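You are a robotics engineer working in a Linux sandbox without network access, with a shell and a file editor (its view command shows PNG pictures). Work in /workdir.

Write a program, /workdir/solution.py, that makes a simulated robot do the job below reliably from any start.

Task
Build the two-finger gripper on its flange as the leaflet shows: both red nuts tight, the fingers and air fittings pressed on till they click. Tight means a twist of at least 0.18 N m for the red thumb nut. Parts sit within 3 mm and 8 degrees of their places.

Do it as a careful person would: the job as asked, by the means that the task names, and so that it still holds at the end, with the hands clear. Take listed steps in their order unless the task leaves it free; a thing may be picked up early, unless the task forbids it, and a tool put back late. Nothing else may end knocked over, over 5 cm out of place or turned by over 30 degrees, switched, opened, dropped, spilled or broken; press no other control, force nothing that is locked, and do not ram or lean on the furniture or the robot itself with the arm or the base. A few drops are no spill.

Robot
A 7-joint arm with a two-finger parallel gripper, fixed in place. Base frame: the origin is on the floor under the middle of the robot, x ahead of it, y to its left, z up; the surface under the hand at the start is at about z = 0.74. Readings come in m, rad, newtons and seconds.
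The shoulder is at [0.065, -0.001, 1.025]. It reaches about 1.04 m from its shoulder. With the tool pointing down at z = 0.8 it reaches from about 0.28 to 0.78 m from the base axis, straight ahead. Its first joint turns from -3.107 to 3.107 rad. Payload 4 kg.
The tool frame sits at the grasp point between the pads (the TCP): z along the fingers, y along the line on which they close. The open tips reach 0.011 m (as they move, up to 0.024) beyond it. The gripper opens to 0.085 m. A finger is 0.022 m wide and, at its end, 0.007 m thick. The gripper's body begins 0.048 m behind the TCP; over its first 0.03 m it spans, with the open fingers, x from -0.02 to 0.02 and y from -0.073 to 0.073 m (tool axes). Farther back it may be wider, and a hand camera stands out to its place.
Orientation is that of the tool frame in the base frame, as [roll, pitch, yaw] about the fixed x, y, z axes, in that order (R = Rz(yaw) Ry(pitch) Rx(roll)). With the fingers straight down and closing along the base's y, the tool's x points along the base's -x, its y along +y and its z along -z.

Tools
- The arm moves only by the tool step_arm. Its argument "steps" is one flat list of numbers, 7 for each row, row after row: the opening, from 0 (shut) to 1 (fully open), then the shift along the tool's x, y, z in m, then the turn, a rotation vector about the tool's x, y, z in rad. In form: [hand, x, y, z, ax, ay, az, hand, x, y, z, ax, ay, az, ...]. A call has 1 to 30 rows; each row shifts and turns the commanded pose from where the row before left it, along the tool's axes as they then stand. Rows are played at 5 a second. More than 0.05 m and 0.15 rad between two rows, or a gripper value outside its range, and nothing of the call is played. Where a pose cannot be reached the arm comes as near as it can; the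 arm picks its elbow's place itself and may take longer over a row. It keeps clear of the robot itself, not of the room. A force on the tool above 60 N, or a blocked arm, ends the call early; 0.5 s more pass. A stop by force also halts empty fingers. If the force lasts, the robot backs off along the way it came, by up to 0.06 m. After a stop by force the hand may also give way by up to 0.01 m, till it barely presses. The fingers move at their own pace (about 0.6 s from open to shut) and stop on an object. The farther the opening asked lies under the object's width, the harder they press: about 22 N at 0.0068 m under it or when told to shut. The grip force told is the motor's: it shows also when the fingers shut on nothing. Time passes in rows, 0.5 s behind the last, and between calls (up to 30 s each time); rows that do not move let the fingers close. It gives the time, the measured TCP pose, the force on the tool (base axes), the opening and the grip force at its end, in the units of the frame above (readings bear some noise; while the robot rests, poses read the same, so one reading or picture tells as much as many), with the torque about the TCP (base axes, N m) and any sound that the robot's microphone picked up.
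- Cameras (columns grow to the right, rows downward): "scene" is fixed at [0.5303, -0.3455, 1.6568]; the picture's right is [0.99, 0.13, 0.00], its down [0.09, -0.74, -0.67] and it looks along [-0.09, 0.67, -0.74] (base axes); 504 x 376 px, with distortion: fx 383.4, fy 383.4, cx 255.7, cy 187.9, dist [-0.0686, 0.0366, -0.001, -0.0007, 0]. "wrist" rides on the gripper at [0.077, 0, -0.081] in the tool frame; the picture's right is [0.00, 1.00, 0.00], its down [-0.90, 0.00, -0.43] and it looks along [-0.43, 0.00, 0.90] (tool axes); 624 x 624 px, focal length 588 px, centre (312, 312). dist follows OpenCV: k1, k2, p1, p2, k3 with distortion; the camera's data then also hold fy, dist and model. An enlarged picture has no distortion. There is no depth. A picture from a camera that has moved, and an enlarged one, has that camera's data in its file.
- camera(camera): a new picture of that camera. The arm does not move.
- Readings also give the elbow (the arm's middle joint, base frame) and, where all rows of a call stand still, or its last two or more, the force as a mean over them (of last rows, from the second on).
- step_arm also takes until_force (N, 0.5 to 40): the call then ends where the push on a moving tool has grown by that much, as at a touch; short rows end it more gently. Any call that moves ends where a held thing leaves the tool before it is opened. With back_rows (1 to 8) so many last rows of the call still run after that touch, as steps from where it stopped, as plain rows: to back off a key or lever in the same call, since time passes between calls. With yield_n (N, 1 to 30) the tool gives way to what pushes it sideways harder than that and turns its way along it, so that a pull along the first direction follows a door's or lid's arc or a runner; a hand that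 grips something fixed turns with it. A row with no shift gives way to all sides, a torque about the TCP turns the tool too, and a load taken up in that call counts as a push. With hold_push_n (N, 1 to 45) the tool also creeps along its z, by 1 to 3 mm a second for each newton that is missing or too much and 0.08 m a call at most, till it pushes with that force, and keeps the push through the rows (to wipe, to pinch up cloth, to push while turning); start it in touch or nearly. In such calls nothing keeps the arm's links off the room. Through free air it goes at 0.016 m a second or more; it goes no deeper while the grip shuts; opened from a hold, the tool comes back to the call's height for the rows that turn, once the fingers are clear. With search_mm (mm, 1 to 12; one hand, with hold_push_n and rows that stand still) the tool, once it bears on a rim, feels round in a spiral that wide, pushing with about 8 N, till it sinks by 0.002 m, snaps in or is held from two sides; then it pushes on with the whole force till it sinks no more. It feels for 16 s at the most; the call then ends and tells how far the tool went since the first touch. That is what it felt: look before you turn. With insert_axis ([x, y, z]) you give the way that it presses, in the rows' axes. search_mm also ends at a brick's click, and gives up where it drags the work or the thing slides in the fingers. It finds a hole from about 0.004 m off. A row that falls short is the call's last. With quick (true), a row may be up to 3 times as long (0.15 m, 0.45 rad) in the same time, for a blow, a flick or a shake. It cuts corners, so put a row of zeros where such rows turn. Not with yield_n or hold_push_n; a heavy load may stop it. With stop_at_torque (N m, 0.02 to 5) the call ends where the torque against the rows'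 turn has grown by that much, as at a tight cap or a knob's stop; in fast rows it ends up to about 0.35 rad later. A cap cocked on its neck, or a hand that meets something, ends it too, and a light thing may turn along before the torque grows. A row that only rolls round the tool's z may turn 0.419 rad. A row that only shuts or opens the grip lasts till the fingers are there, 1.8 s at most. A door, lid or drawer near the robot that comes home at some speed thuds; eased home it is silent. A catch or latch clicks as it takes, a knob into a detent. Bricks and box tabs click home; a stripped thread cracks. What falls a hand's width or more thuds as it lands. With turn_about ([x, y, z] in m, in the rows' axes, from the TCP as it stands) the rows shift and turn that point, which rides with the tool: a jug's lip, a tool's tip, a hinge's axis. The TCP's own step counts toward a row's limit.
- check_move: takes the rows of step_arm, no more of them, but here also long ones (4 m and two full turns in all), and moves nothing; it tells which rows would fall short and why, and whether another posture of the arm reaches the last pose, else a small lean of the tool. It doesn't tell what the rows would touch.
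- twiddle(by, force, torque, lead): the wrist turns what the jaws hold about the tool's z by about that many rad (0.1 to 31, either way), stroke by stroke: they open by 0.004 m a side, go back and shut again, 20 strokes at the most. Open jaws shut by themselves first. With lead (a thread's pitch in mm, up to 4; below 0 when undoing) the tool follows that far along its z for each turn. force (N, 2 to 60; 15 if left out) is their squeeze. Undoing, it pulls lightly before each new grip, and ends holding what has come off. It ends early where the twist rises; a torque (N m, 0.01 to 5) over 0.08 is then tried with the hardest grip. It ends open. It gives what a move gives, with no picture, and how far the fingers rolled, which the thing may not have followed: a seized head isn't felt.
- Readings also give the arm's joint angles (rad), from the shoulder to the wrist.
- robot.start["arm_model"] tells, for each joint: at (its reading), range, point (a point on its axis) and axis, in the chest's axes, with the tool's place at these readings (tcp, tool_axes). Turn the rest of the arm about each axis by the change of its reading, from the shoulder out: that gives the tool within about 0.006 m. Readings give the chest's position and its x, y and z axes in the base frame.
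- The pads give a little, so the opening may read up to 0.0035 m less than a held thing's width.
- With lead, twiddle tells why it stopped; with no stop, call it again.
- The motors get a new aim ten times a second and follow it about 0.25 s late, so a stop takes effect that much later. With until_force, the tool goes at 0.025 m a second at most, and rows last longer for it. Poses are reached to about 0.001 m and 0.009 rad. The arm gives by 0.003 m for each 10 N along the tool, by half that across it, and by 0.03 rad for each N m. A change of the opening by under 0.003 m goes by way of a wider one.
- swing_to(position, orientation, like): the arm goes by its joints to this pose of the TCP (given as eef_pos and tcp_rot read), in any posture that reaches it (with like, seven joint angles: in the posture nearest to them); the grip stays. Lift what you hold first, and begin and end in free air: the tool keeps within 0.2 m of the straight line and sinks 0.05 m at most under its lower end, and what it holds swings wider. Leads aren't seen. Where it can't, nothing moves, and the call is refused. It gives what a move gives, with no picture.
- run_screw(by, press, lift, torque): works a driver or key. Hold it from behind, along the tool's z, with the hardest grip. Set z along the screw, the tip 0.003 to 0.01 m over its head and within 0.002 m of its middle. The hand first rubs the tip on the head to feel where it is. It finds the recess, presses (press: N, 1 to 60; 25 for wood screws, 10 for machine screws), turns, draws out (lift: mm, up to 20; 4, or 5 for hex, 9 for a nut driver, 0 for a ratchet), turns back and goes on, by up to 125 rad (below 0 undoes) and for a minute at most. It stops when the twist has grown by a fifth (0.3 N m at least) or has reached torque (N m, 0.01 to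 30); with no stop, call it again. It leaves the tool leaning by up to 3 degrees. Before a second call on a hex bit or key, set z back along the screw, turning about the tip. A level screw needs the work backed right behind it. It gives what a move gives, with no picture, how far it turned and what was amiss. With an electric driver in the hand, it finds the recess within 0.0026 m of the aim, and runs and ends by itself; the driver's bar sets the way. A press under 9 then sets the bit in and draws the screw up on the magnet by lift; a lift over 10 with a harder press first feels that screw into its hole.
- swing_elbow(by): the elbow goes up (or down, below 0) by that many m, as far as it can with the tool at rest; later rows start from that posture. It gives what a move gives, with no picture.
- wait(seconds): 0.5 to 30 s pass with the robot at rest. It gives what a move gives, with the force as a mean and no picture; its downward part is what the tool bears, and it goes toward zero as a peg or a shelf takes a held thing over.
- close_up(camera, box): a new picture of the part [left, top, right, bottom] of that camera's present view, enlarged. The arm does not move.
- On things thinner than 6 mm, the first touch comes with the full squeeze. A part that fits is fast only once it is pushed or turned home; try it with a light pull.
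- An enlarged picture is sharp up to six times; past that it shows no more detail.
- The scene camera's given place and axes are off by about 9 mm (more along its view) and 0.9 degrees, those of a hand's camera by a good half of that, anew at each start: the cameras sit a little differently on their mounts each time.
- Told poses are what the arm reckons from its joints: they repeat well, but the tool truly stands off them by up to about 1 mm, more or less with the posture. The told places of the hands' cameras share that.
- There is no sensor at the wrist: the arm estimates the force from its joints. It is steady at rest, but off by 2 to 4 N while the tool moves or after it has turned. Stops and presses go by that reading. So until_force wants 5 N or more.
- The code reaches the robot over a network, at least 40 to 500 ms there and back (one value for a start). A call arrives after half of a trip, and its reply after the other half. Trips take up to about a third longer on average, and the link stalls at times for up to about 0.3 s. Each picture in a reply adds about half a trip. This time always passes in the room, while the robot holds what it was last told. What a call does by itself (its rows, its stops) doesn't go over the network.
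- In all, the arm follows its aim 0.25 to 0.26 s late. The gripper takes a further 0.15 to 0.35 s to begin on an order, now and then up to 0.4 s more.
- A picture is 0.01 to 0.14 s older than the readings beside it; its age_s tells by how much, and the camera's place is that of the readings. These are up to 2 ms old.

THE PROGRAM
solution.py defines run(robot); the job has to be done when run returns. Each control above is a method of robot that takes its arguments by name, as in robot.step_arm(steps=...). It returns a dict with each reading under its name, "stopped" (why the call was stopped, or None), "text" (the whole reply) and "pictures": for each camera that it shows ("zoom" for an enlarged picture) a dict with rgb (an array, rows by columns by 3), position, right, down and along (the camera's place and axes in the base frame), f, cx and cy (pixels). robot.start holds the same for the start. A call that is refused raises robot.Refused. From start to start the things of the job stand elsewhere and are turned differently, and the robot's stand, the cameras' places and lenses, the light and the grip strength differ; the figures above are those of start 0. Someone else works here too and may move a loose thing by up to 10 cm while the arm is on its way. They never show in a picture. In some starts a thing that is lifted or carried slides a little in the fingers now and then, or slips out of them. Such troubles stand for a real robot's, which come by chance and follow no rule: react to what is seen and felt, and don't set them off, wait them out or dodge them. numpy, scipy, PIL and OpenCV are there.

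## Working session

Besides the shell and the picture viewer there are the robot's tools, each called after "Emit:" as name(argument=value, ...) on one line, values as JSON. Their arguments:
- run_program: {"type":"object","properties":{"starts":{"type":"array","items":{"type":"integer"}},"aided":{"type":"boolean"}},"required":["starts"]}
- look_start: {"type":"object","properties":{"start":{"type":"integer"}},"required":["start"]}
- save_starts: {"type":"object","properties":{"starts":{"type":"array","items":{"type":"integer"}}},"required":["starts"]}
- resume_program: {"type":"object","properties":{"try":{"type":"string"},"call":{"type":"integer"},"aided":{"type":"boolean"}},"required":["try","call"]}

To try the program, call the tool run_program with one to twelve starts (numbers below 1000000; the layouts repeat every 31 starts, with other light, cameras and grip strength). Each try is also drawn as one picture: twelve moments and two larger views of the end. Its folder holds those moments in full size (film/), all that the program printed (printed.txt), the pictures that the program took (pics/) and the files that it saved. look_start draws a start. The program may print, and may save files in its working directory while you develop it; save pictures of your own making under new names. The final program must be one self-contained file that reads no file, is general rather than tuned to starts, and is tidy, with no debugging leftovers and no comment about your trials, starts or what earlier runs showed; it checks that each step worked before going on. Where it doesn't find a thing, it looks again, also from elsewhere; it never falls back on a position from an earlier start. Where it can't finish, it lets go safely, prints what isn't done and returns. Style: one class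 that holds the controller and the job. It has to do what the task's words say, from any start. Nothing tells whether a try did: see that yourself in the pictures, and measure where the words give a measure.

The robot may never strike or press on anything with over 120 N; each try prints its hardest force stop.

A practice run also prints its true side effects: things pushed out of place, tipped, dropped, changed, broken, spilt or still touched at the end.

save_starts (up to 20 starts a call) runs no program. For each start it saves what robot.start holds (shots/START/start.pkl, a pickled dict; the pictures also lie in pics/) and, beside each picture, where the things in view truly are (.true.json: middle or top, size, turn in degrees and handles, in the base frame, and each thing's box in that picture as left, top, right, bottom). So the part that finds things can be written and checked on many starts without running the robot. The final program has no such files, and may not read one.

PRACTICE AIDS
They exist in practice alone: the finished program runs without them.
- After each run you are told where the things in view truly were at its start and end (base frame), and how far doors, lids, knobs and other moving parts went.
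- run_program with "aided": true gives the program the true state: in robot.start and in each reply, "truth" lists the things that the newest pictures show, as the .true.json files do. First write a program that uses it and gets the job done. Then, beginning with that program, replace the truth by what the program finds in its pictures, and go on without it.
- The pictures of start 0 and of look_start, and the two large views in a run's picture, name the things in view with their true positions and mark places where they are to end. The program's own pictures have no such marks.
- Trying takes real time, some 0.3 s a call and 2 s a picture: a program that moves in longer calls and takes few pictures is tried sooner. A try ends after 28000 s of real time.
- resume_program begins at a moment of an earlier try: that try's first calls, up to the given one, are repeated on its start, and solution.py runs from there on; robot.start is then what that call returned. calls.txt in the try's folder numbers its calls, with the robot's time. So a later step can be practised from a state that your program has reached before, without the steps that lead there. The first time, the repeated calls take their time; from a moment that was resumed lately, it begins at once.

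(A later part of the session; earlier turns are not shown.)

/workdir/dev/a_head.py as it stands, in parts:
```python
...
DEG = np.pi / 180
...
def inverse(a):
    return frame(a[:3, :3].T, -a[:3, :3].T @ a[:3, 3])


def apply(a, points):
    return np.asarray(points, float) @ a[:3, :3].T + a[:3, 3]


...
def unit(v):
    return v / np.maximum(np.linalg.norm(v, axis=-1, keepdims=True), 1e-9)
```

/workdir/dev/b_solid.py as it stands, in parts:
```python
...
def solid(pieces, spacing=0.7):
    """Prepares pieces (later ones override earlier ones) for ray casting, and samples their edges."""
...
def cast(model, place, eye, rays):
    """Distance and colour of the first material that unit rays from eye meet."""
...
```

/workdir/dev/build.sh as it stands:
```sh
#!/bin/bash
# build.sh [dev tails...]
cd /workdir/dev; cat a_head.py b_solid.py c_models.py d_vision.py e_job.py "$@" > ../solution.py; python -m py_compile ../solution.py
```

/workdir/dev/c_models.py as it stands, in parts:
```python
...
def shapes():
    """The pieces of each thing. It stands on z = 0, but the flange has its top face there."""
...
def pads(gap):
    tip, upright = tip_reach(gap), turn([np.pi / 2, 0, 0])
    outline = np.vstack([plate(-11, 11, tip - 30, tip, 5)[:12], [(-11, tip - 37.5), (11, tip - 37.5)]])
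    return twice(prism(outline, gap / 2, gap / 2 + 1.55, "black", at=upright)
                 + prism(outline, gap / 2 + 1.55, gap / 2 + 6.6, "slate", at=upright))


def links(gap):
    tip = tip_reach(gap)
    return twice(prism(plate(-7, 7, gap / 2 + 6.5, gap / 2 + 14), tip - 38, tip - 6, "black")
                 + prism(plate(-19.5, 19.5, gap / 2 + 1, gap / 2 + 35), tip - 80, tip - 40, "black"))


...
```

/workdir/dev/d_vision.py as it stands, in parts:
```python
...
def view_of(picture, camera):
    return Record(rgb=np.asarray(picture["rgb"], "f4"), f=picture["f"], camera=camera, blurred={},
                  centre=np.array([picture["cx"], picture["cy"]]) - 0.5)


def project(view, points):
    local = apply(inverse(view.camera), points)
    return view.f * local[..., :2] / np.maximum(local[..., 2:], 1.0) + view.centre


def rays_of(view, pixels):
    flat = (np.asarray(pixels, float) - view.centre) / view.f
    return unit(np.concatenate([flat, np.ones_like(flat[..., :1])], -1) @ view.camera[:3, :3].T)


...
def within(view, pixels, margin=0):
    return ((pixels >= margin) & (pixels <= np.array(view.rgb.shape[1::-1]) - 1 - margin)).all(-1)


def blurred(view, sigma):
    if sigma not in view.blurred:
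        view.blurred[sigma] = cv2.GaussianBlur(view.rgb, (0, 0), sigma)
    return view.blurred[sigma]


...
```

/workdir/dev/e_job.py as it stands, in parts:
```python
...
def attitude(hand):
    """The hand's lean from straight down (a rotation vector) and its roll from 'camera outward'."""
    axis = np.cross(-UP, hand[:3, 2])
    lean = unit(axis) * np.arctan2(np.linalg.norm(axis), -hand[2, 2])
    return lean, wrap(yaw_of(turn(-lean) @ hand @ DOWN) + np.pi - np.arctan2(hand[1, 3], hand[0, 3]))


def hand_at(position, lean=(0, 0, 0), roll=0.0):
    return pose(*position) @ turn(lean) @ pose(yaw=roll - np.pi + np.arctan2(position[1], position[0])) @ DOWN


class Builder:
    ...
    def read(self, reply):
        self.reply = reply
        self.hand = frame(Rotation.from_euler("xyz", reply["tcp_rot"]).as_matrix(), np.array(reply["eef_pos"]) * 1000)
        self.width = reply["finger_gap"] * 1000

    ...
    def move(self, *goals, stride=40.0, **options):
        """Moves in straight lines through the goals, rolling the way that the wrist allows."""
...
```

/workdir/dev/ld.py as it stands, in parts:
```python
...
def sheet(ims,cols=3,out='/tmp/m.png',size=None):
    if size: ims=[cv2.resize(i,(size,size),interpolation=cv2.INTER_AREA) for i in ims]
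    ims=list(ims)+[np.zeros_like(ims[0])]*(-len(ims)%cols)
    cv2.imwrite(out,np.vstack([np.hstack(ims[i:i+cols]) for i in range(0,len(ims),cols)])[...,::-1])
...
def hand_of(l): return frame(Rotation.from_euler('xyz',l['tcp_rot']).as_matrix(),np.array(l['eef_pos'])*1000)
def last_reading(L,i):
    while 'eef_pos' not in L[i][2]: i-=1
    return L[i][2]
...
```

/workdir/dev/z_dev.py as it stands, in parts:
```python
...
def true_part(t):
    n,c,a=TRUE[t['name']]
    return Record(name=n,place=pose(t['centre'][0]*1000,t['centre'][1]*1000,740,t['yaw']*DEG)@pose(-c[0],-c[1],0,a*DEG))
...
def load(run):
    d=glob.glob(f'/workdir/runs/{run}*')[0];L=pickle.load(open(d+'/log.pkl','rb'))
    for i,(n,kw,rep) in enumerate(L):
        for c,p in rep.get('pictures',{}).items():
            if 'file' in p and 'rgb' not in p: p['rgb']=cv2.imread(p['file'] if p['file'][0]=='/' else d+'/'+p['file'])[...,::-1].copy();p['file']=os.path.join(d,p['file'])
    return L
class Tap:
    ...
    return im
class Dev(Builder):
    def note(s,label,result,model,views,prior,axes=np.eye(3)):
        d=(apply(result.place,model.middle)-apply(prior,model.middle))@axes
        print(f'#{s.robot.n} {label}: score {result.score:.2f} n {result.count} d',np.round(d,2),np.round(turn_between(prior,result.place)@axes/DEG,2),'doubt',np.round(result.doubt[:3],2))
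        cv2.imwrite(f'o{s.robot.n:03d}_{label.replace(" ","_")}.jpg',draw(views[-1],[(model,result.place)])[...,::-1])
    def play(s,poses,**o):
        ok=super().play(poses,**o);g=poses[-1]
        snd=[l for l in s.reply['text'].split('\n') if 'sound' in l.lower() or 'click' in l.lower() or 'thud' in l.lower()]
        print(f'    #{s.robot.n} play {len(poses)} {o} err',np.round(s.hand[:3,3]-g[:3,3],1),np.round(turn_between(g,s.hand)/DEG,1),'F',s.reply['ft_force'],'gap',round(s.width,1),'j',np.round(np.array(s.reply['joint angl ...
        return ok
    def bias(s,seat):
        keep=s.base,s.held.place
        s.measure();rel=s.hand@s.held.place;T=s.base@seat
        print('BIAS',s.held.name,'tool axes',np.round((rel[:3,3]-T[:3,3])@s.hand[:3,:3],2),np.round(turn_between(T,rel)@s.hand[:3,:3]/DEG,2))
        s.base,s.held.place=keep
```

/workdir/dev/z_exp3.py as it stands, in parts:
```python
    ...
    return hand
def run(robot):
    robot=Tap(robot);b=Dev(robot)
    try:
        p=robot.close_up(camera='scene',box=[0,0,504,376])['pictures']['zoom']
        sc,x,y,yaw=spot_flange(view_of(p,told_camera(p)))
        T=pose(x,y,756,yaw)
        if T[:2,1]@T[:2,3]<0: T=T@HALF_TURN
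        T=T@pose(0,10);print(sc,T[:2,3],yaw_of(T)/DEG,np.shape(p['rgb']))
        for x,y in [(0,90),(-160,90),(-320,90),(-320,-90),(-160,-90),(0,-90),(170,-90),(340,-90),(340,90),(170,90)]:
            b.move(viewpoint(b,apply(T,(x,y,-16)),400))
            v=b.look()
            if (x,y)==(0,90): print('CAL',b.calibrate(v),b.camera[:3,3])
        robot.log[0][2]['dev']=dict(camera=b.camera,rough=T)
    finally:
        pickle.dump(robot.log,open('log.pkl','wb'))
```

```bash
cd /workdir; python - <<'E'
exec(open('/workdir/dev/ld.py').read())
for run in ['015_start%d'%s for s in (0,2,3,4,5,6)]+['014_start1']:
    L=load(run) if '015' in run else pickle.load(open('runs/014_start1/log.pkl','rb'))
    R=[(i,r) for i,(n,k,r) in enumerate(L) if 'elbow' in r]
    d=lambda r:np.hypot(r['elbow'][0]+0.04,r['elbow'][1]-0.152)
    for i,r in sorted(R,key=lambda a:d(a[1]))[:2 if '015' in run else 14]:
        print(run,i,round(d(r),3),r['elbow'],np.round(np.array(r['joint angles'])/DEG),r['eef_pos'],[l for l in r['text'].split('\n') if 'leant' in l])
    if '014' in run: print([int(r['joint angles'][2]/DEG) for i,r in R[::4]]); print([int(attitude(hand_of(r))[1]/DEG) for i,r in R[::4]])
E
grep -l leant runs/*/printed.txt
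```

```text
015_start0 10 0.123 [0.072, 0.1002, 1.4329] [ 86.  14.  14. 100.  -1.  42.  -5.] [0.2105, 0.4974, 1.0305] []
015_start0 0 0.139 [0.095, 0.1171, 1.4271] [ 76.  17.   6.  77.  -2.  86. 109.] [0.1928, 0.4156, 1.0982] []
015_start2 16 0.177 [0.004, -0.019, 1.4409] [ 13.  -8.  -9. 122.   1.  40.  -4.] [0.3912, 0.1359, 1.0303] []
015_start2 10 0.182 [0.1049, 0.042, 1.4411] [ 50.   9. -48. 109.  19.  42. -25.] [0.0688, 0.4517, 1.0301] []
015_start3 10 0.108 [0.061, 0.114, 1.43] [93. 15. 25. 97. -8. 44.  1.] [0.2265, 0.5072, 1.0389] ['the forearm leant on something, up to 34 N']
015_start3 0 0.134 [0.0631, 0.0661, 1.4401] [92.  9. -1. 92.  0. 79. 87.] [0.0394, 0.3745, 1.0721] []
015_start4 12 0.188 [0.1112, 0.04, 1.4411] [ 43.   9.  19. 105.  -3.  42.  -0.] [0.4978, 0.2091, 1.0393] []
015_start4 14 0.188 [0.0741, 0.002, 1.4449] [ 33.   1.  26. 112.  -1.  42.   0.] [0.4893, 0.0586, 1.0398] []
015_start5 0 0.125 [0.084, 0.1329, 1.4229] [ 82.  19.   1.  79.  -0.  82. 100.] [0.1296, 0.441, 1.0703] []
015_start5 8 0.133 [0.0871, 0.1909, 1.3991] [ 84.  27.  26.  81. -14.  50.   6.] [0.3058, 0.5643, 1.0335] []
015_start6 8 0.115 [0.0698, 0.185, 1.4018] [89. 26. 10. 81. -3. 48. -4.] [0.1593, 0.6067, 1.0305] []
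015_start6 6 0.128 [0.086, 0.1282, 1.4249] [81. 18. 17. 94. -4. 44. -2.] [0.2747, 0.5067, 1.0303] []
014_start1 326 0.16 [0.1111, 0.205, 1.3889] [ 78.  30. -10. 111.   8.  39. -30.] [0.0949, 0.4042, 0.8349] []
014_start1 329 0.172 [0.1121, 0.232, 1.372] [ 79.  35.  -9. 113.  10.  33. -31.] [0.0937, 0.4027, 0.799] []
014_start1 332 0.174 [0.1129, 0.235, 1.3699] [ 79.  35.  -9. 114.  10.  32. -32.] [0.0943, 0.4033, 0.7944] []
014_start1 1 0.175 [0.047, -0.0, 1.4453] [-27.  -1. -20. 114.  -2.  42.   3.] [0.4635, -0.0411, 1.0403] []
014_start1 331 0.182 [0.113, 0.25, 1.3591] [ 79.  38.  -8. 114.  10.  28. -32.] [0.0937, 0.4028, 0.7743] []
014_start1 3 0.183 [0.0529, -0.0052, 1.446] [-11.  -0. -35. 114.   2.  42.  -5.] [0.4377, 0.1599, 1.0395] []
014_start1 330 0.183 [0.113, 0.2519, 1.358] [ 79.  38.  -8. 114.  10.  29. -32.] [0.0937, 0.4027, 0.7739] []
014_start1 12 0.188 [0.137, 0.09, 1.4289] [ 54.  17. -65. 104.  32.  48. -37.] [-0.0404, 0.4633, 1.0397] []
014_start1 14 0.194 [0.1309, 0.0599, 1.4351] [ 44.  13. -19. 117.  83.  11. -86.] [0.3692, 0.4732, 1.0385] []
014_start1 195 0.195 [0.1381, 0.2322, 1.3672] [  73.   35.   23.   93.  -15.   55. -109.] [0.317, 0.4128, 0.8742] []
014_start1 196 0.195 [0.1381, 0.2322, 1.3672] [  73.   35.   23.   93.  -15.   55. -109.] [0.3169, 0.4128, 0.874] []
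014_start1 8 0.196 [0.076, -0.0059, 1.445] [  6.   3. -49. 112.   9.  42. -14.] [0.3278, 0.3291, 1.0406] []
014_start1 191 0.199 [0.092, 0.3011, 1.3181] [  85.   45.   44.   98.  -38.   53. -175.] [0.3167, 0.4126, 0.8161] []
014_start1 295 0.202 [0.1571, 0.1969, 1.3841] [ 65.  31.  19.  92. -11.  59. -87.] [0.3463, 0.3841, 0.9097] []
[-50, -61, 7, -47, -59, -60, -27, -13, -14, -54, -58, -25, -23, -17, -47, -42, -41, -44, -40, -39, -15, -15, -19, -36, -9, 50, 22, -3, -16, 20, 14, -26, -25, -25, 12, 11, -4, -4, -5, 8, -27, -29, -2, 17, 17, -4, -2, -2, -2, -10, -8, -3, -3, -4, -8, -4, -6]
[161, 0, 0, 39, 90, 90, 0, -104, -104, 89, 92, -71, -71, -92, -2, 4, 4, 4, -2, -4, -84, -84, -90, 6, -126, 152, -99, 0, 37, -116, -56, 92, 92, 92, -35, -35, -2, -2, -2, -23, 92, 92, 25, -91, -91, -5, 4, 3, 4, -14, -14, -3, -3, -3, 6, 0, 0]
```

```bash
cd /workdir/dev; python - <<'E'
s=open('z_exp3.py').read()
open('z_exp3h.py','w').write(s[:s.find('def run(robot)')])
E
cat > z_exp4.py <<'E'
def run(robot):
    robot=Tap(robot);b=Dev(robot)
    def show(l):
        r=b.reply;print(l,r['t'],r['elbow'],np.round(np.array(r['joint angles'])/DEG),np.round(b.hand[:3,3]-b.aim[:3,3],1),r['stopped'],[x for x in r['text'].split('\n')[-2:] if 'chest' not in x])
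    def swing(d):
        j=np.array(b.reply['joint angles']);j[[0,2]]+=d
        try: b.read(robot.swing_to(position=list(b.aim[:3,3]/1000),orientation=list(Rotation.from_matrix(b.aim[:3,:3]).as_euler('xyz')),like=list(j)));show(f'swing {d}')
        except robot.Refused as e: print(e)
    try:
        b.move(hand_at((400,350,900)));show('go')
        swing(-0.5);swing(-0.5);swing(0.5);swing(0.5)
        for by in (0.1,-0.03,-0.03,0.1,-0.05):
            b.read(robot.swing_elbow(by=by));show(f'elbow {by}')
        swing(-b.reply['joint angles'][2]-0.6)
        for roll in (90,170,0,-90,-170,0):
            b.move(hand_at((400,350,900),roll=roll*DEG));show(f'roll {roll}')
        for p in ((200,480),(0,470),(50,650),(400,350),(600,0),(400,350)):
            b.move(hand_at((*p,900)));show(f'to {p}')
    finally:
        pickle.dump(robot.log,open('log.pkl','wb'))
E
sed -i "s/^        print(f'    #{s.robot.n} play/        if s.verbose or not ok: print(f'    #{s.robot.n} play/; s/^class Dev(Builder):/class Dev(Builder):\n    verbose=False/" z_dev.py; ./build.sh z_dev.py z_exp3h.py z_exp4.py
```

```text
(no output)
```

Emit:
run_program(starts=[1])

```text
start 1: the program ran to its end; ended at 69 s after 23 calls; force stops 0; side effects: none; picture: runs/017_start1/film.png
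truly, at the start (base frame, m): gripper housing middle [0.165, 0.577, 0.749], turned -64.0 degrees; brass pinion middle [0.648, 0.087, 0.746], turned -7.0 degrees; gripper cover middle [0.612, 0.291, 0.744], turned -59.0 degrees; toothed rack middle [0.321, 0.231, 0.755], turned -58.0 degrees; dowel pin middle [0.253, 0.473, 0.75], turned -91.0 degrees; finger tip middle [0.593, 0.099, 0.749], turned 35.0 degrees; toothed rack middle [0.336, 0.56, 0.755], turned 169.0 degrees; dowel pin middle [0.03, 0.435, 0.75], turned -21.0 degrees; finger tip middle [0.451, 0.064, 0.749], turned 164.0 degrees; jaw sensor middle [0.296, 0.495, 0.757], turned 140.0 degrees; snap-on finger middle [0.366, 0.129, 0.764], turned 144.0 degrees; red thumb nut middle [0.439, 0.182, 0.747], turned 74.0 degrees; air fitting middle [0.227, 0.308, 0.754], turned -102.0 degrees; snap-on finger middle [0.496, 0.13, 0.764], turned 69.0 degrees; red thumb nut middle [0.512, 0.427, 0.747], turned -96.0 degrees; air fitting middle [0.095, 0.404, 0.754], turned 153.0 degrees
truly, at the end (base frame, m): gripper housing middle [0.165, 0.577, 0.749], turned -64.0 degrees; brass pinion middle [0.648, 0.087, 0.746], turned -7.0 degrees; gripper cover middle [0.612, 0.291, 0.744], turned -59.0 degrees; toothed rack middle [0.321, 0.231, 0.755], turned -58.0 degrees; dowel pin middle [0.253, 0.473, 0.75], turned -91.0 degrees; finger tip middle [0.593, 0.099, 0.749], turned 35.0 degrees; toothed rack middle [0.336, 0.56, 0.755], turned 169.0 degrees; dowel pin middle [0.03, 0.435, 0.75], turned -21.0 degrees; finger tip middle [0.451, 0.064, 0.749], turned 164.0 degrees; jaw sensor middle [0.296, 0.495, 0.757], turned 140.0 degrees; snap-on finger middle [0.366, 0.129, 0.764], turned 144.0 degrees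; red thumb nut middle [0.439, 0.182, 0.747], turned 74.0 degrees; air fitting middle [0.227, 0.308, 0.754], turned -102.0 degrees; snap-on finger middle [0.496, 0.13, 0.764], turned 69.0 degrees; red thumb nut middle [0.512, 0.427, 0.747], turned -96.0 degrees; air fitting middle [0.095, 0.404, 0.754], turned 153.0 degrees
go 5.3 [0.2458, 0.1318, 1.378] [ 37.  33. -14.  91.   9.  57. -12.] [-0.1 -0.2  0.2] None []
swing -0.5 7.2 [0.2839, 0.102, 1.3661] [ 26.  36. -32.  90.  21.  60. -23.] [-0.2 -0.3 -0. ] None []
swing -0.5 9.0 [0.3148, 0.08, 1.3499] [ 19.  40. -45.  90.  31.  63. -31.] [-0.1 -0.3  0.1] None []
swing 0.5 11.1 [0.2669, 0.116, 1.373] [ 31.  35. -24.  90.  16.  59. -18.] [-0.2 -0.3  0.7] None []
swing 0.5 13.2 [0.225, 0.151, 1.3811] [44. 32. -3. 91.  2. 57. -6.] [0.  0.1 0.6] None []
elbow 0.1 14.5 [0.225, 0.1519, 1.3811] [44. 32. -3. 91.  2. 57. -6.] [0.  0.  0.3] None []
elbow -0.03 17.0 [0.309, 0.085, 1.3531] [ 20.  39. -42.  90.  29.  62. -29.] [-0.2  0.1  0.1] None []
elbow -0.03 18.7 [0.353, 0.059, 1.321] [ 13.  46. -59.  89.  41.  68. -39.] [-0.1  0.2  0.4] None []
elbow 0.1 21.1 [0.257, 0.1229, 1.3751] [ 33.  34. -19.  90.  12.  58. -15.] [-0.1  0.   0.2] None []
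elbow -0.05 23.5 [0.344, 0.064, 1.329] [ 14.  44. -56.  90.  39.  67. -37.] [0.  0.1 0.3] None []
swing 0.369 25.4 [0.303, 0.0889, 1.3569] [ 22.  38. -40.  90.  27.  62. -27.] [ 0.1 -0.2  0.3] None []
roll 90 29.1 [0.3621, 0.0549, 1.3129] [ 12.  47. -62.  89.  44.  70.  49.] [-0.1 -0.1  0. ] None []
roll 170 32.4 [0.4091, 0.0388, 1.257] [  8.  57. -78.  89.  57.  81. 120.] [-0.2 -0.2  0.2] None []
roll 0 38.1 [0.303, 0.09, 1.357] [ 22.  39. -40.  90.  27.  62. -27.] [-0.2 -0.2  0.2] None []
roll -90 41.8 [0.2498, 0.1291, 1.3769] [  36.   33.  -16.   90.   10.   58. -103.] [ 0.1 -0.2  0.3] None []
roll -170 45.1 [0.206, 0.1699, 1.3809] [  51.   32.    8.   91.   -5.   57. -170.] [-0.  -0.2  0.1] None []
roll 0 50.9 [0.2939, 0.0958, 1.3612] [ 24.  37. -36.  90.  24.  61. -25.] [ 0.  -0.1  0.2] None []
to (200, 480) 53.4 [0.2401, 0.2001, 1.3481] [ 50.  40. -41.  87.  29.  63. -30.] [-0.   0.   0.1] None []
to (0, 470) 55.9 [0.1639, 0.242, 1.3528] [ 68.  39. -47.  92.  32.  62. -34.] [0.1 0.2 0.2] None []
to (50, 650) 58.3 [0.1401, 0.3501, 1.2451] [ 78.  59. -39.  46.  34.  83. -20.] [ 0.  -0.   0.6] None []
to (400, 350) 62.0 [0.294, 0.0961, 1.3609] [ 24.  37. -36.  90.  24.  61. -25.] [ 0.3 -0.1 -0.1] None []
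to (600, 0) 65.5 [0.3249, -0.0711, 1.3441] [-14.  41. -25.  78.  18.  64. -13.] [-0.2 -0.  -0.1] None []
to (400, 350) 69.0 [0.294, 0.0949, 1.361] [ 23.  37. -36.  90.  25.  60. -25.] [-0.1  0.  -0.1] None []
```

```bash
cd /workdir
cat >> dev/ld.py <<'E'
def survey_of(run):
    L=load(run);dev=L[0][2]['dev'];V=[]
    for i,(n,kw,rep) in enumerate(L):
        if n=='camera': V.append(view_of(rep['pictures']['wrist'],hand_of(last_reading(L,i))@dev['camera']))
    s=int(run.split('start')[1])%31
    T=[true_part(t) for t in json.load(open(f'/workdir/shots/{s}/pics/000_scene.true.json'))['things']]
    return V,dev,T
E
python - <<'E'
exec(open('/workdir/dev/ld.py').read())
V,dev,T=survey_of('015_start0')
sheet([v.rgb.astype('u1') for v in V],4,size=480)
E
```

```text
(no output)
```

View /tmp/m.png

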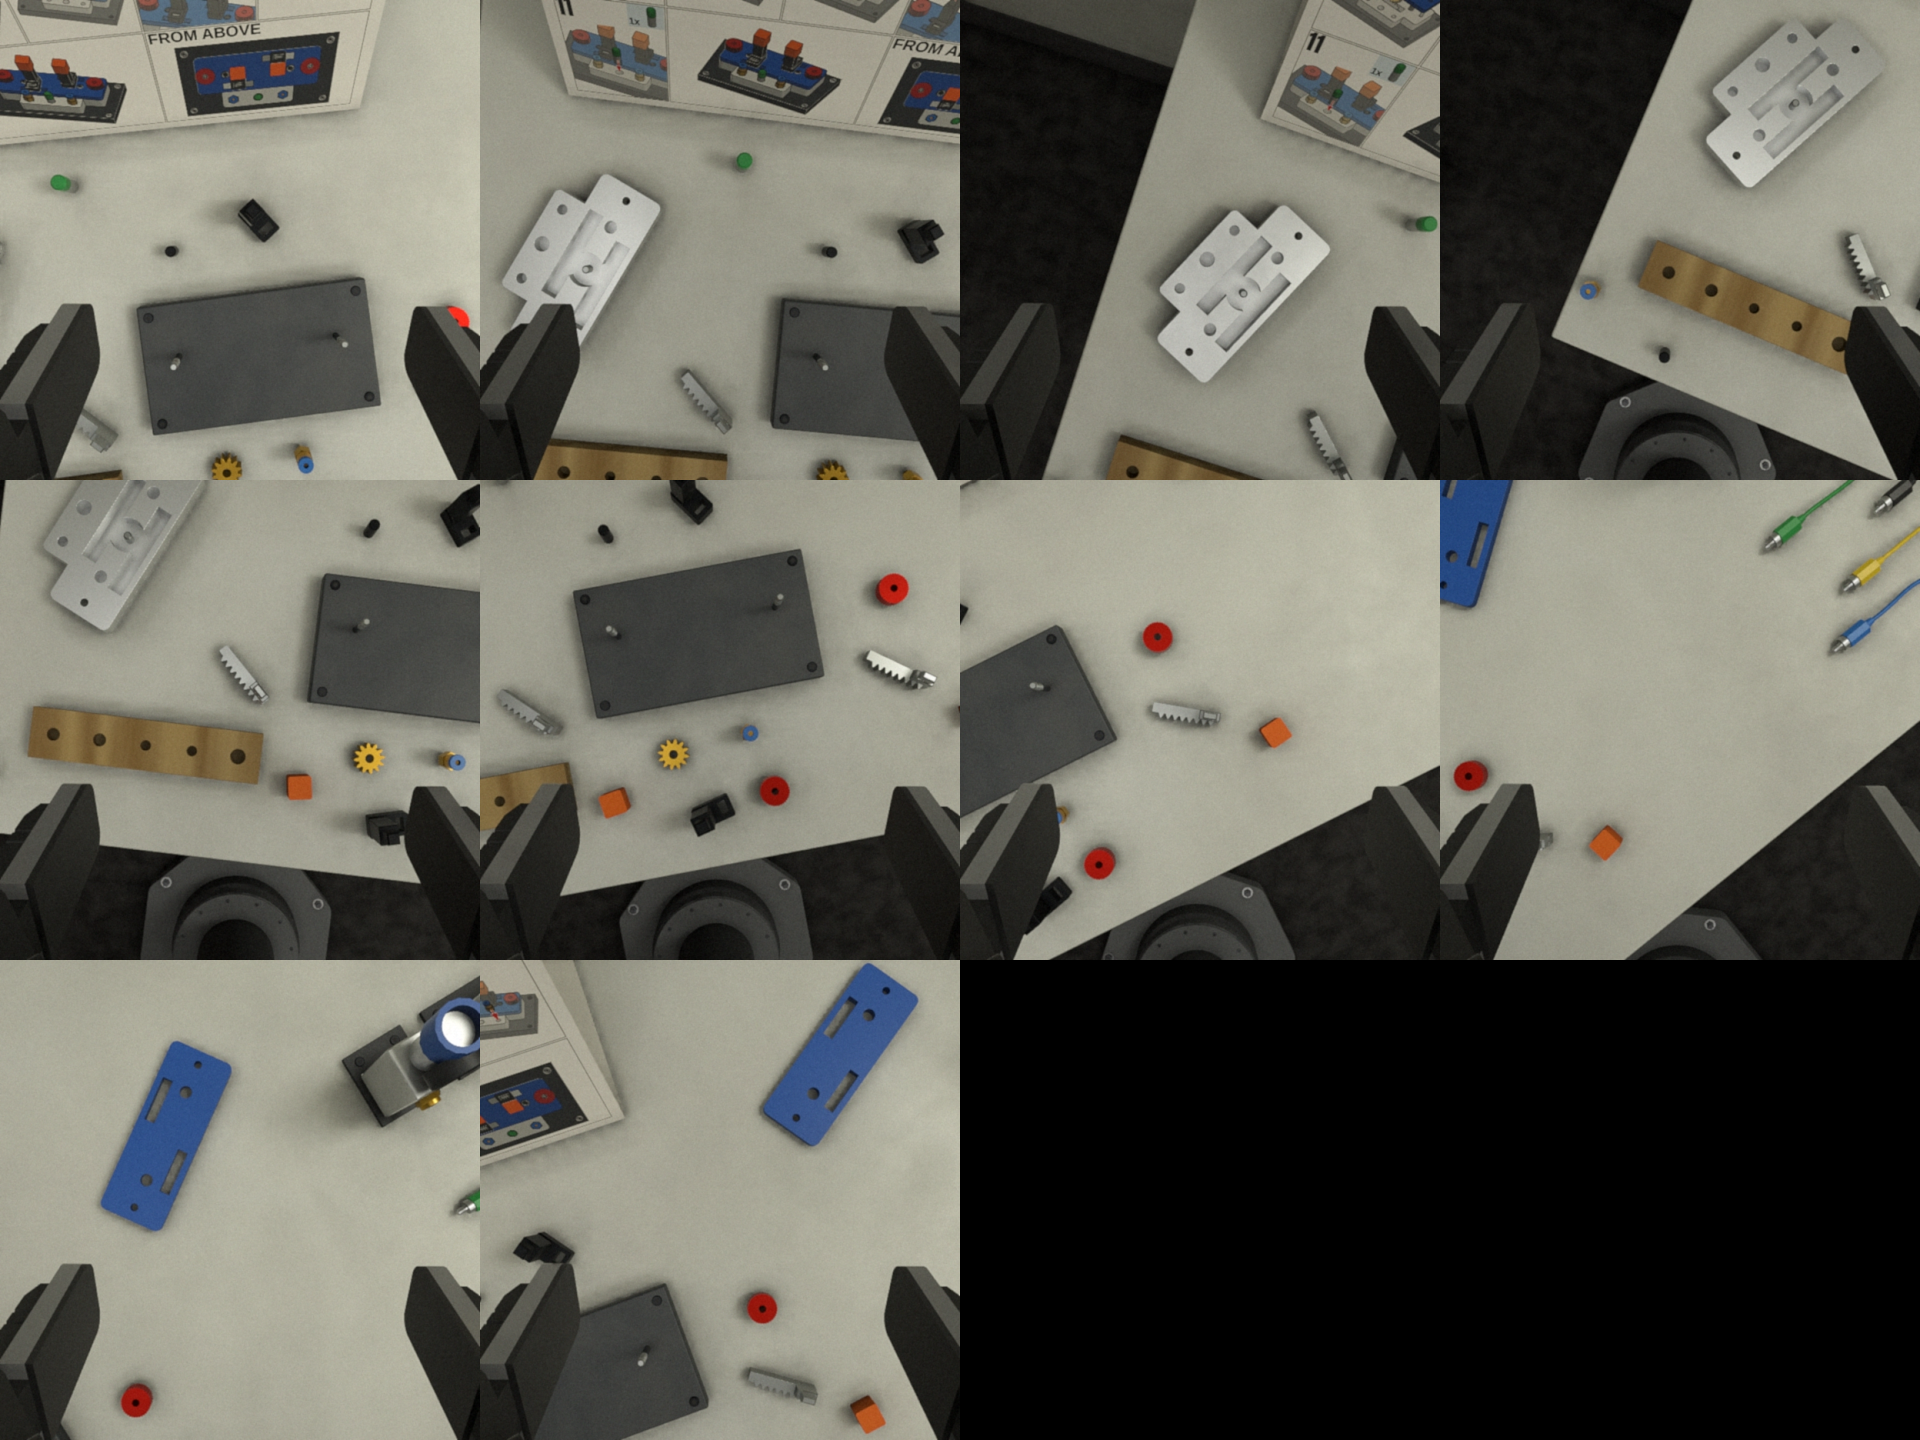

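```bash
cd /workdir; cat > /tmp/p.py <<'E'
exec(open('/workdir/dev/ld.py').read())
M={n:solid(p) for n,p in shapes().items()}
def white(v):
    px=blurred(v,1.0)[::4,::4].reshape(-1,3);g=px[:,1]
    return np.median(px[(g>0.7*np.percentile(g,90))&(np.ptp(px,axis=1)<0.3*g)],0)
S={}
for s in (0,2,3,4,5,6):
    V,dev,T=survey_of(f'015_start{s}')
    print(s,[white(v).round() for v in V[::3]])
    for v in V:
        w=white(v);im=blurred(v,1.0)/w
        F=solid(pads(85)+links(85),30),v.camera@inverse(dev['camera'])
        px=np.stack(np.meshgrid(np.arange(0,624,2),np.arange(0,624,2)),-1).reshape(-1,2);rays=rays_of(v,px)
        occ=np.isfinite(cast(*F,v.camera[:3,3],rays)[0])
        for p in T+[Record(name='flange',place=dev['rough'])]:
            d,c=cast(M[p.name],p.place,v.camera[:3,3],rays)
            for col in set(c)-{''}:
                m=ndimage.binary_erosion(((c==col)&~occ).reshape(312,312),iterations=1 if p.name!='flange' else 5).ravel()
                if m.sum(): S.setdefault((p.name,col),[]).append(im[px[m,1],px[m,0]][::max(1,m.sum()//100)])
        t=im[::8,::8].reshape(-1,3);S.setdefault(('table',''),[]).append(t[(t[:,1]>0.6)&(np.ptp(t,axis=1)<0.3)])
for k,a in sorted(S.items()):
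    a=np.vstack(a).astype('f4');h=cv2.cvtColor(a[None],cv2.COLOR_RGB2HSV)[0];q=(2,10,50,90,98)
    print(f'{k[0]:8}{k[1]:7}',len(a),'H',np.percentile((h[:,0]+60)%360-60,q).round(),'S',np.percentile(h[:,1],q),'V',np.percentile(h[:,2],q),'b/r',np.percentile(a[:,2]*2/(a[:,0]+a[:,1]+1e-6),q))
E
python /tmp/p.py
```

```text
0 [array([180., 179., 161.], dtype=float32), array([157., 156., 142.], dtype=float32), array([175., 174., 157.], dtype=float32), array([166., 165., 149.], dtype=float32)]
2 [array([140., 135., 126.], dtype=float32), array([151., 146., 137.], dtype=float32), array([154., 150., 141.], dtype=float32), array([161., 155., 146.], dtype=float32)]
3 [array([169., 162., 148.], dtype=float32), array([144., 138., 127.], dtype=float32), array([184., 176., 162.], dtype=float32), array([166., 158., 145.], dtype=float32)]
4 [array([161., 150., 131.], dtype=float32), array([158., 148., 128.], dtype=float32), array([159., 150., 130.], dtype=float32), array([160., 150., 131.], dtype=float32)]
5 [array([187., 181., 170.], dtype=float32), array([170., 166., 155.], dtype=float32), array([171., 166., 156.], dtype=float32), array([165., 160., 150.], dtype=float32)]
6 [array([193., 181., 175.], dtype=float32), array([204., 193., 186.], dtype=float32), array([212., 200., 192.], dtype=float32), array([209., 197., 189.], dtype=float32)]
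cover   blue    2781 H [220. 221. 222. 223. 224.] S [0.51 0.55 0.64 0.7  0.74] V [0.48 0.84 0.9  0.97 1.01] b/r [1.78 1.91 2.19 2.43 2.62]
dowel   black   1989 H [-45.  13. 196. 252. 282.] S [0.   0.01 0.04 0.1  0.12] V [0.13 0.16 0.2  0.32 0.42] b/r [0.93 0.96 1.01 1.1  1.12]
finger  black   6234 H [-41.  14. 211. 255. 284.] S [0.01 0.01 0.05 0.11 0.14] V [0.07 0.11 0.17 0.28 0.42] b/r [0.91 0.96 1.02 1.1  1.13]
fitting blue    1673 H [216. 216. 218. 220. 223.] S [0.34 0.47 0.6  0.66 0.7 ] V [0.67 0.83 0.94 1.01 1.08] b/r [1.4  1.64 1.95 2.15 2.27]
fitting brass   1103 H [33. 35. 38. 40. 41.] S [0.28 0.4  0.57 0.7  0.76] V [0.53 0.56 0.64 0.73 0.84] b/r [0.28 0.34 0.48 0.66 0.77]
flange  slate   4097 H [ 37. 211. 224. 233. 243.] S [0.01 0.03 0.07 0.09 0.1 ] V [0.22 0.39 0.44 0.5  0.98] b/r [0.98 1.02 1.06 1.08 1.09]
housing pale    3194 H [ 88. 216. 228. 235. 243.] S [0.   0.02 0.05 0.07 0.08] V [0.65 0.81 1.05 1.38 1.49] b/r [1.   1.01 1.04 1.07 1.08]
nut     red     5522 H [2. 3. 3. 4. 4.] S [0.51 0.72 0.88 0.91 0.94] V [0.44 0.65 0.94 1.17 1.32] b/r [0.11 0.15 0.2  0.43 0.65]
pinion  brass   3374 H [38. 40. 42. 44. 50.] S [0.5  0.6  0.71 0.75 0.85] V [0.37 0.55 1.01 1.32 1.57] b/r [0.17 0.28 0.33 0.43 0.55]
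rack    steel   5685 H [ 45.  81. 216. 227. 235.] S [0.01 0.01 0.04 0.06 0.07] V [0.43 0.51 0.76 1.14 1.24] b/r [0.97 0.98 1.03 1.05 1.06]
sensor  green   1390 H [124. 128. 132. 133. 134.] S [0.26 0.37 0.49 0.55 0.57] V [0.46 0.53 0.71 0.78 0.81] b/r [0.76 0.77 0.81 0.85 0.89]
sensor  steel   350 H [ 48.  62.  92. 142. 172.] S [0.01 0.01 0.02 0.05 0.07] V [0.46 0.5  0.56 0.64 0.68] b/r [0.95 0.97 0.98 1.   1.01]
table           236473 H [-43.   2. 114. 244. 284.] S [0.   0.   0.01 0.02 0.06] V [0.7  0.85 1.   1.07 1.18] b/r [0.98 0.99 1.   1.01 1.06]
tip     orange  5450 H [18. 19. 20. 21. 21.] S [0.61 0.75 0.8  0.83 0.85] V [0.48 0.63 1.08 1.16 1.2 ] b/r [0.21 0.23 0.27 0.34 0.5 ]
```

```bash
cd /workdir; cat > /tmp/p.py <<'E'
exec(open('/workdir/dev/ld.py').read())
import time,itertools
def standing_points(views):
    sift = cv2.SIFT_create(1500, contrastThreshold=0.02)
    marks = []
    for view in views:
        keys, traits = sift.detectAndCompute(cv2.cvtColor(view.rgb, cv2.COLOR_RGB2GRAY).astype("u1"), None)
        marks.append((view.camera[:3, 3], rays_of(view, [k.pt for k in keys]), unit(traits)))
    points = []
    for (eye_a, rays_a, traits_a), (eye_b, rays_b, traits_b) in itertools.combinations(marks, 2):
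        if not 60 < np.linalg.norm(eye_b - eye_a) < 280:
            continue
        likeness = traits_a @ traits_b.T
        a = np.flatnonzero((likeness.argmax(0)[likeness.argmax(1)] == np.arange(len(likeness))) & (likeness.max(1) > 0.85))
        ra, rb = rays_a[a], rays_b[likeness.argmax(1)[a]]
        normal = np.cross(ra, rb)
        depth = (np.cross(eye_b - eye_a, rb) * normal).sum(1) / (normal ** 2).sum(1)
        good = (np.abs(unit(normal) @ (eye_b - eye_a)) < 2.5) & (depth > 130)
        points.append((eye_a + depth[:, None] * ra)[good])
    return np.vstack(points)
ims=[]
for s in (0,2,3,4,5,6):
    V,dev,T=survey_of(f'015_start{s}');t=time.time()
    P=apply(inverse(dev['rough']),standing_points(V))+[0,0,16];print(len(P),time.time()-t)
    im=np.full((700,620,3),255,'u1')
    for p in P:
        if p[2]<-15: continue
        c=(255,0,0) if p[2]>55 else (0,0,255) if p[2]>8 else (0,160,0)
        cv2.circle(im,(int(270+p[0]/2),int(250-p[1]/2)),1,c,-1);cv2.circle(im,(int(200+p[1]),int(690-p[2])),1,c,-1)
    ims.append(im)
sheet(ims,3)
E
python /tmp/p.py
```

```text
551 0.7614016532897949
418 0.5933864116668701
421 0.5310976505279541
500 0.5514729022979736
401 0.588925838470459
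426 0.5958805084228516
```

View /tmp/m.png

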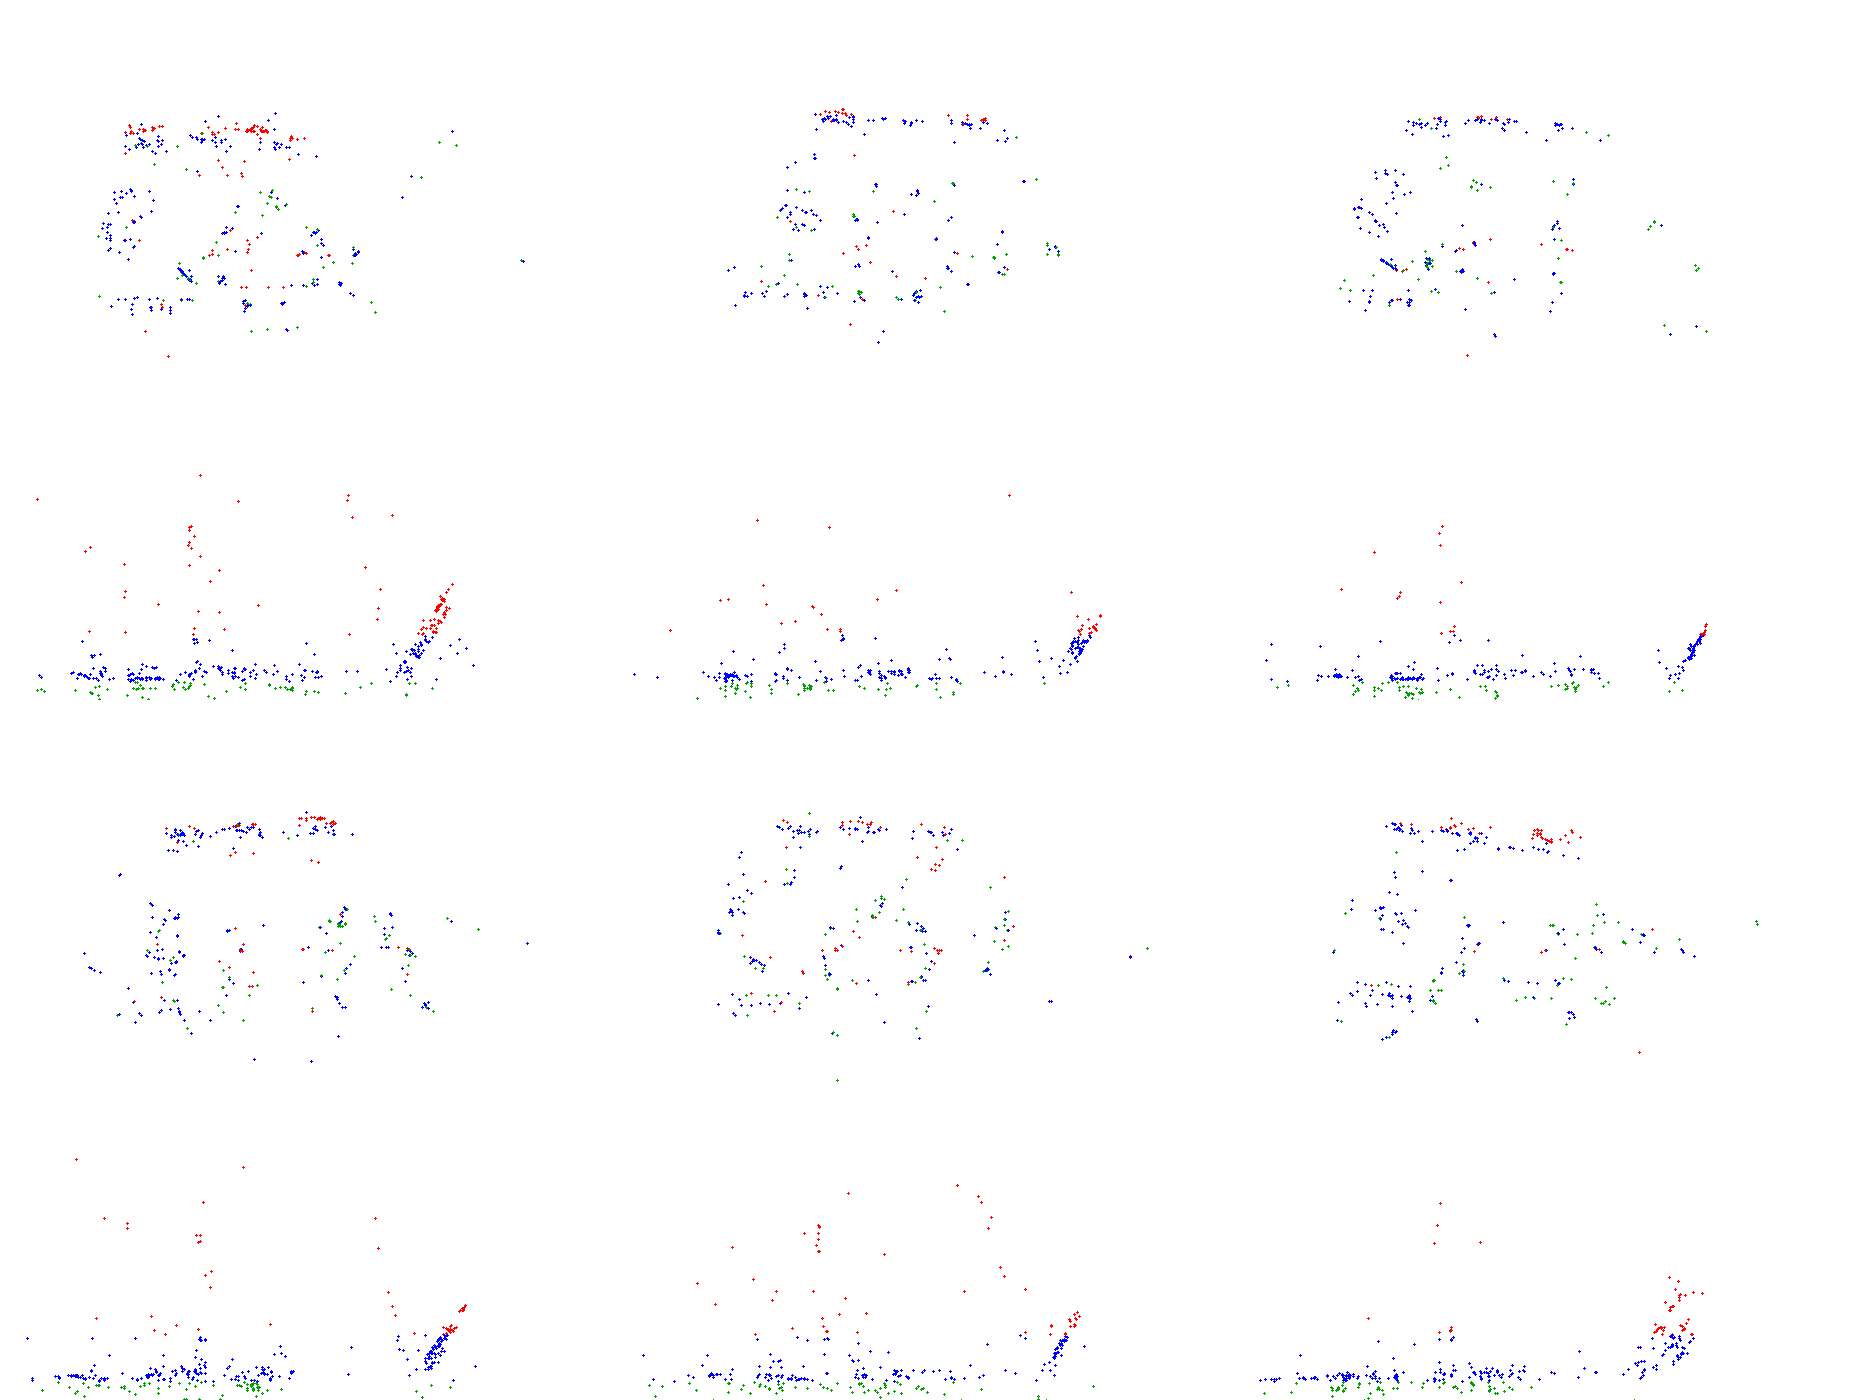

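```bash
cd /workdir; cat > /tmp/p.py <<'E'
exec(open('/workdir/dev/ld.py').read())
import time,itertools
def busy(view):
    detail=np.abs(blurred(view,1.2)-blurred(view,3.0)).max(2)
    return (detail>2.5+0.012*blurred(view,3.0).max(2)).astype('u1')
ims=[];ims2=[]
for s in (0,2,3,4,5,6):
    V,dev,T=survey_of(f'015_start{s}');t=time.time()
    G=np.stack(np.meshgrid(np.arange(-520,620,10.),np.arange(-300,380,10.),np.arange(60,181,30.)-16,indexing='ij'),-1)
    P=apply(dev['rough'],G.reshape(-1,3));free=np.zeros(len(P),bool);seen=free.copy()
    F=solid(pads(85)+links(85),30)
    px=np.stack(np.meshgrid(np.arange(0,624,4),np.arange(0,624,4)),-1).reshape(-1,2)
    occ=np.isfinite(cast(F,V[0].camera@inverse(dev['camera']),V[0].camera[:3,3],rays_of(V[0],px))[0]).reshape(156,156).astype('u1')
    occ=cv2.dilate(cv2.resize(occ,(624,624)),np.ones((41,41)))
    for k,v in enumerate(V):
        b=cv2.morphologyEx(cv2.dilate(busy(v),np.ones((5,5))),cv2.MORPH_CLOSE,cv2.getStructuringElement(cv2.MORPH_ELLIPSE,(41,41)))
        if s==0: ims2.append((v.rgb*(1-0.5*b[...,None]*[0,1,1])*(1-0.5*occ[...,None]*[1,1,0])).astype('u1'))
        u=project(v,P);w=within(v,u);iu=np.clip(u,0,623).astype(int)
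        w&=occ[iu[:,1],iu[:,0]]==0
        seen|=w;free|=w&(b[iu[:,1],iu[:,0]]==0)
    O=(seen&~free).reshape(G.shape[:3]);U=(~seen).reshape(G.shape[:3])
    im=np.full((114,68,3),255,'u1');im[U[:,:,1]]=220
    for k in range(4,-1,-1): im[O[:,:,k]]=[(255,0,0),(255,150,0),(0,200,0),(0,150,255),(0,0,255)][k]
    im=cv2.resize(im.transpose(1,0,2)[::-1],None,fx=5,fy=5,interpolation=cv2.INTER_NEAREST)
    for p in T:
        q=apply(inverse(dev['rough']),p.place[:3,3]);cv2.circle(im,(int((q[0]+525)/2),int((375-q[1])/2)),4,(0,0,0),-1)
    ims.append(im)
sheet(ims,3,'/tmp/a.png');sheet(ims2,5,'/tmp/b.png',342)
cv2.imwrite('/tmp/m.png',np.vstack([cv2.imread('/tmp/a.png'),cv2.imread('/tmp/b.png')]))
E
python /tmp/p.py
```

```text
(no output)
```

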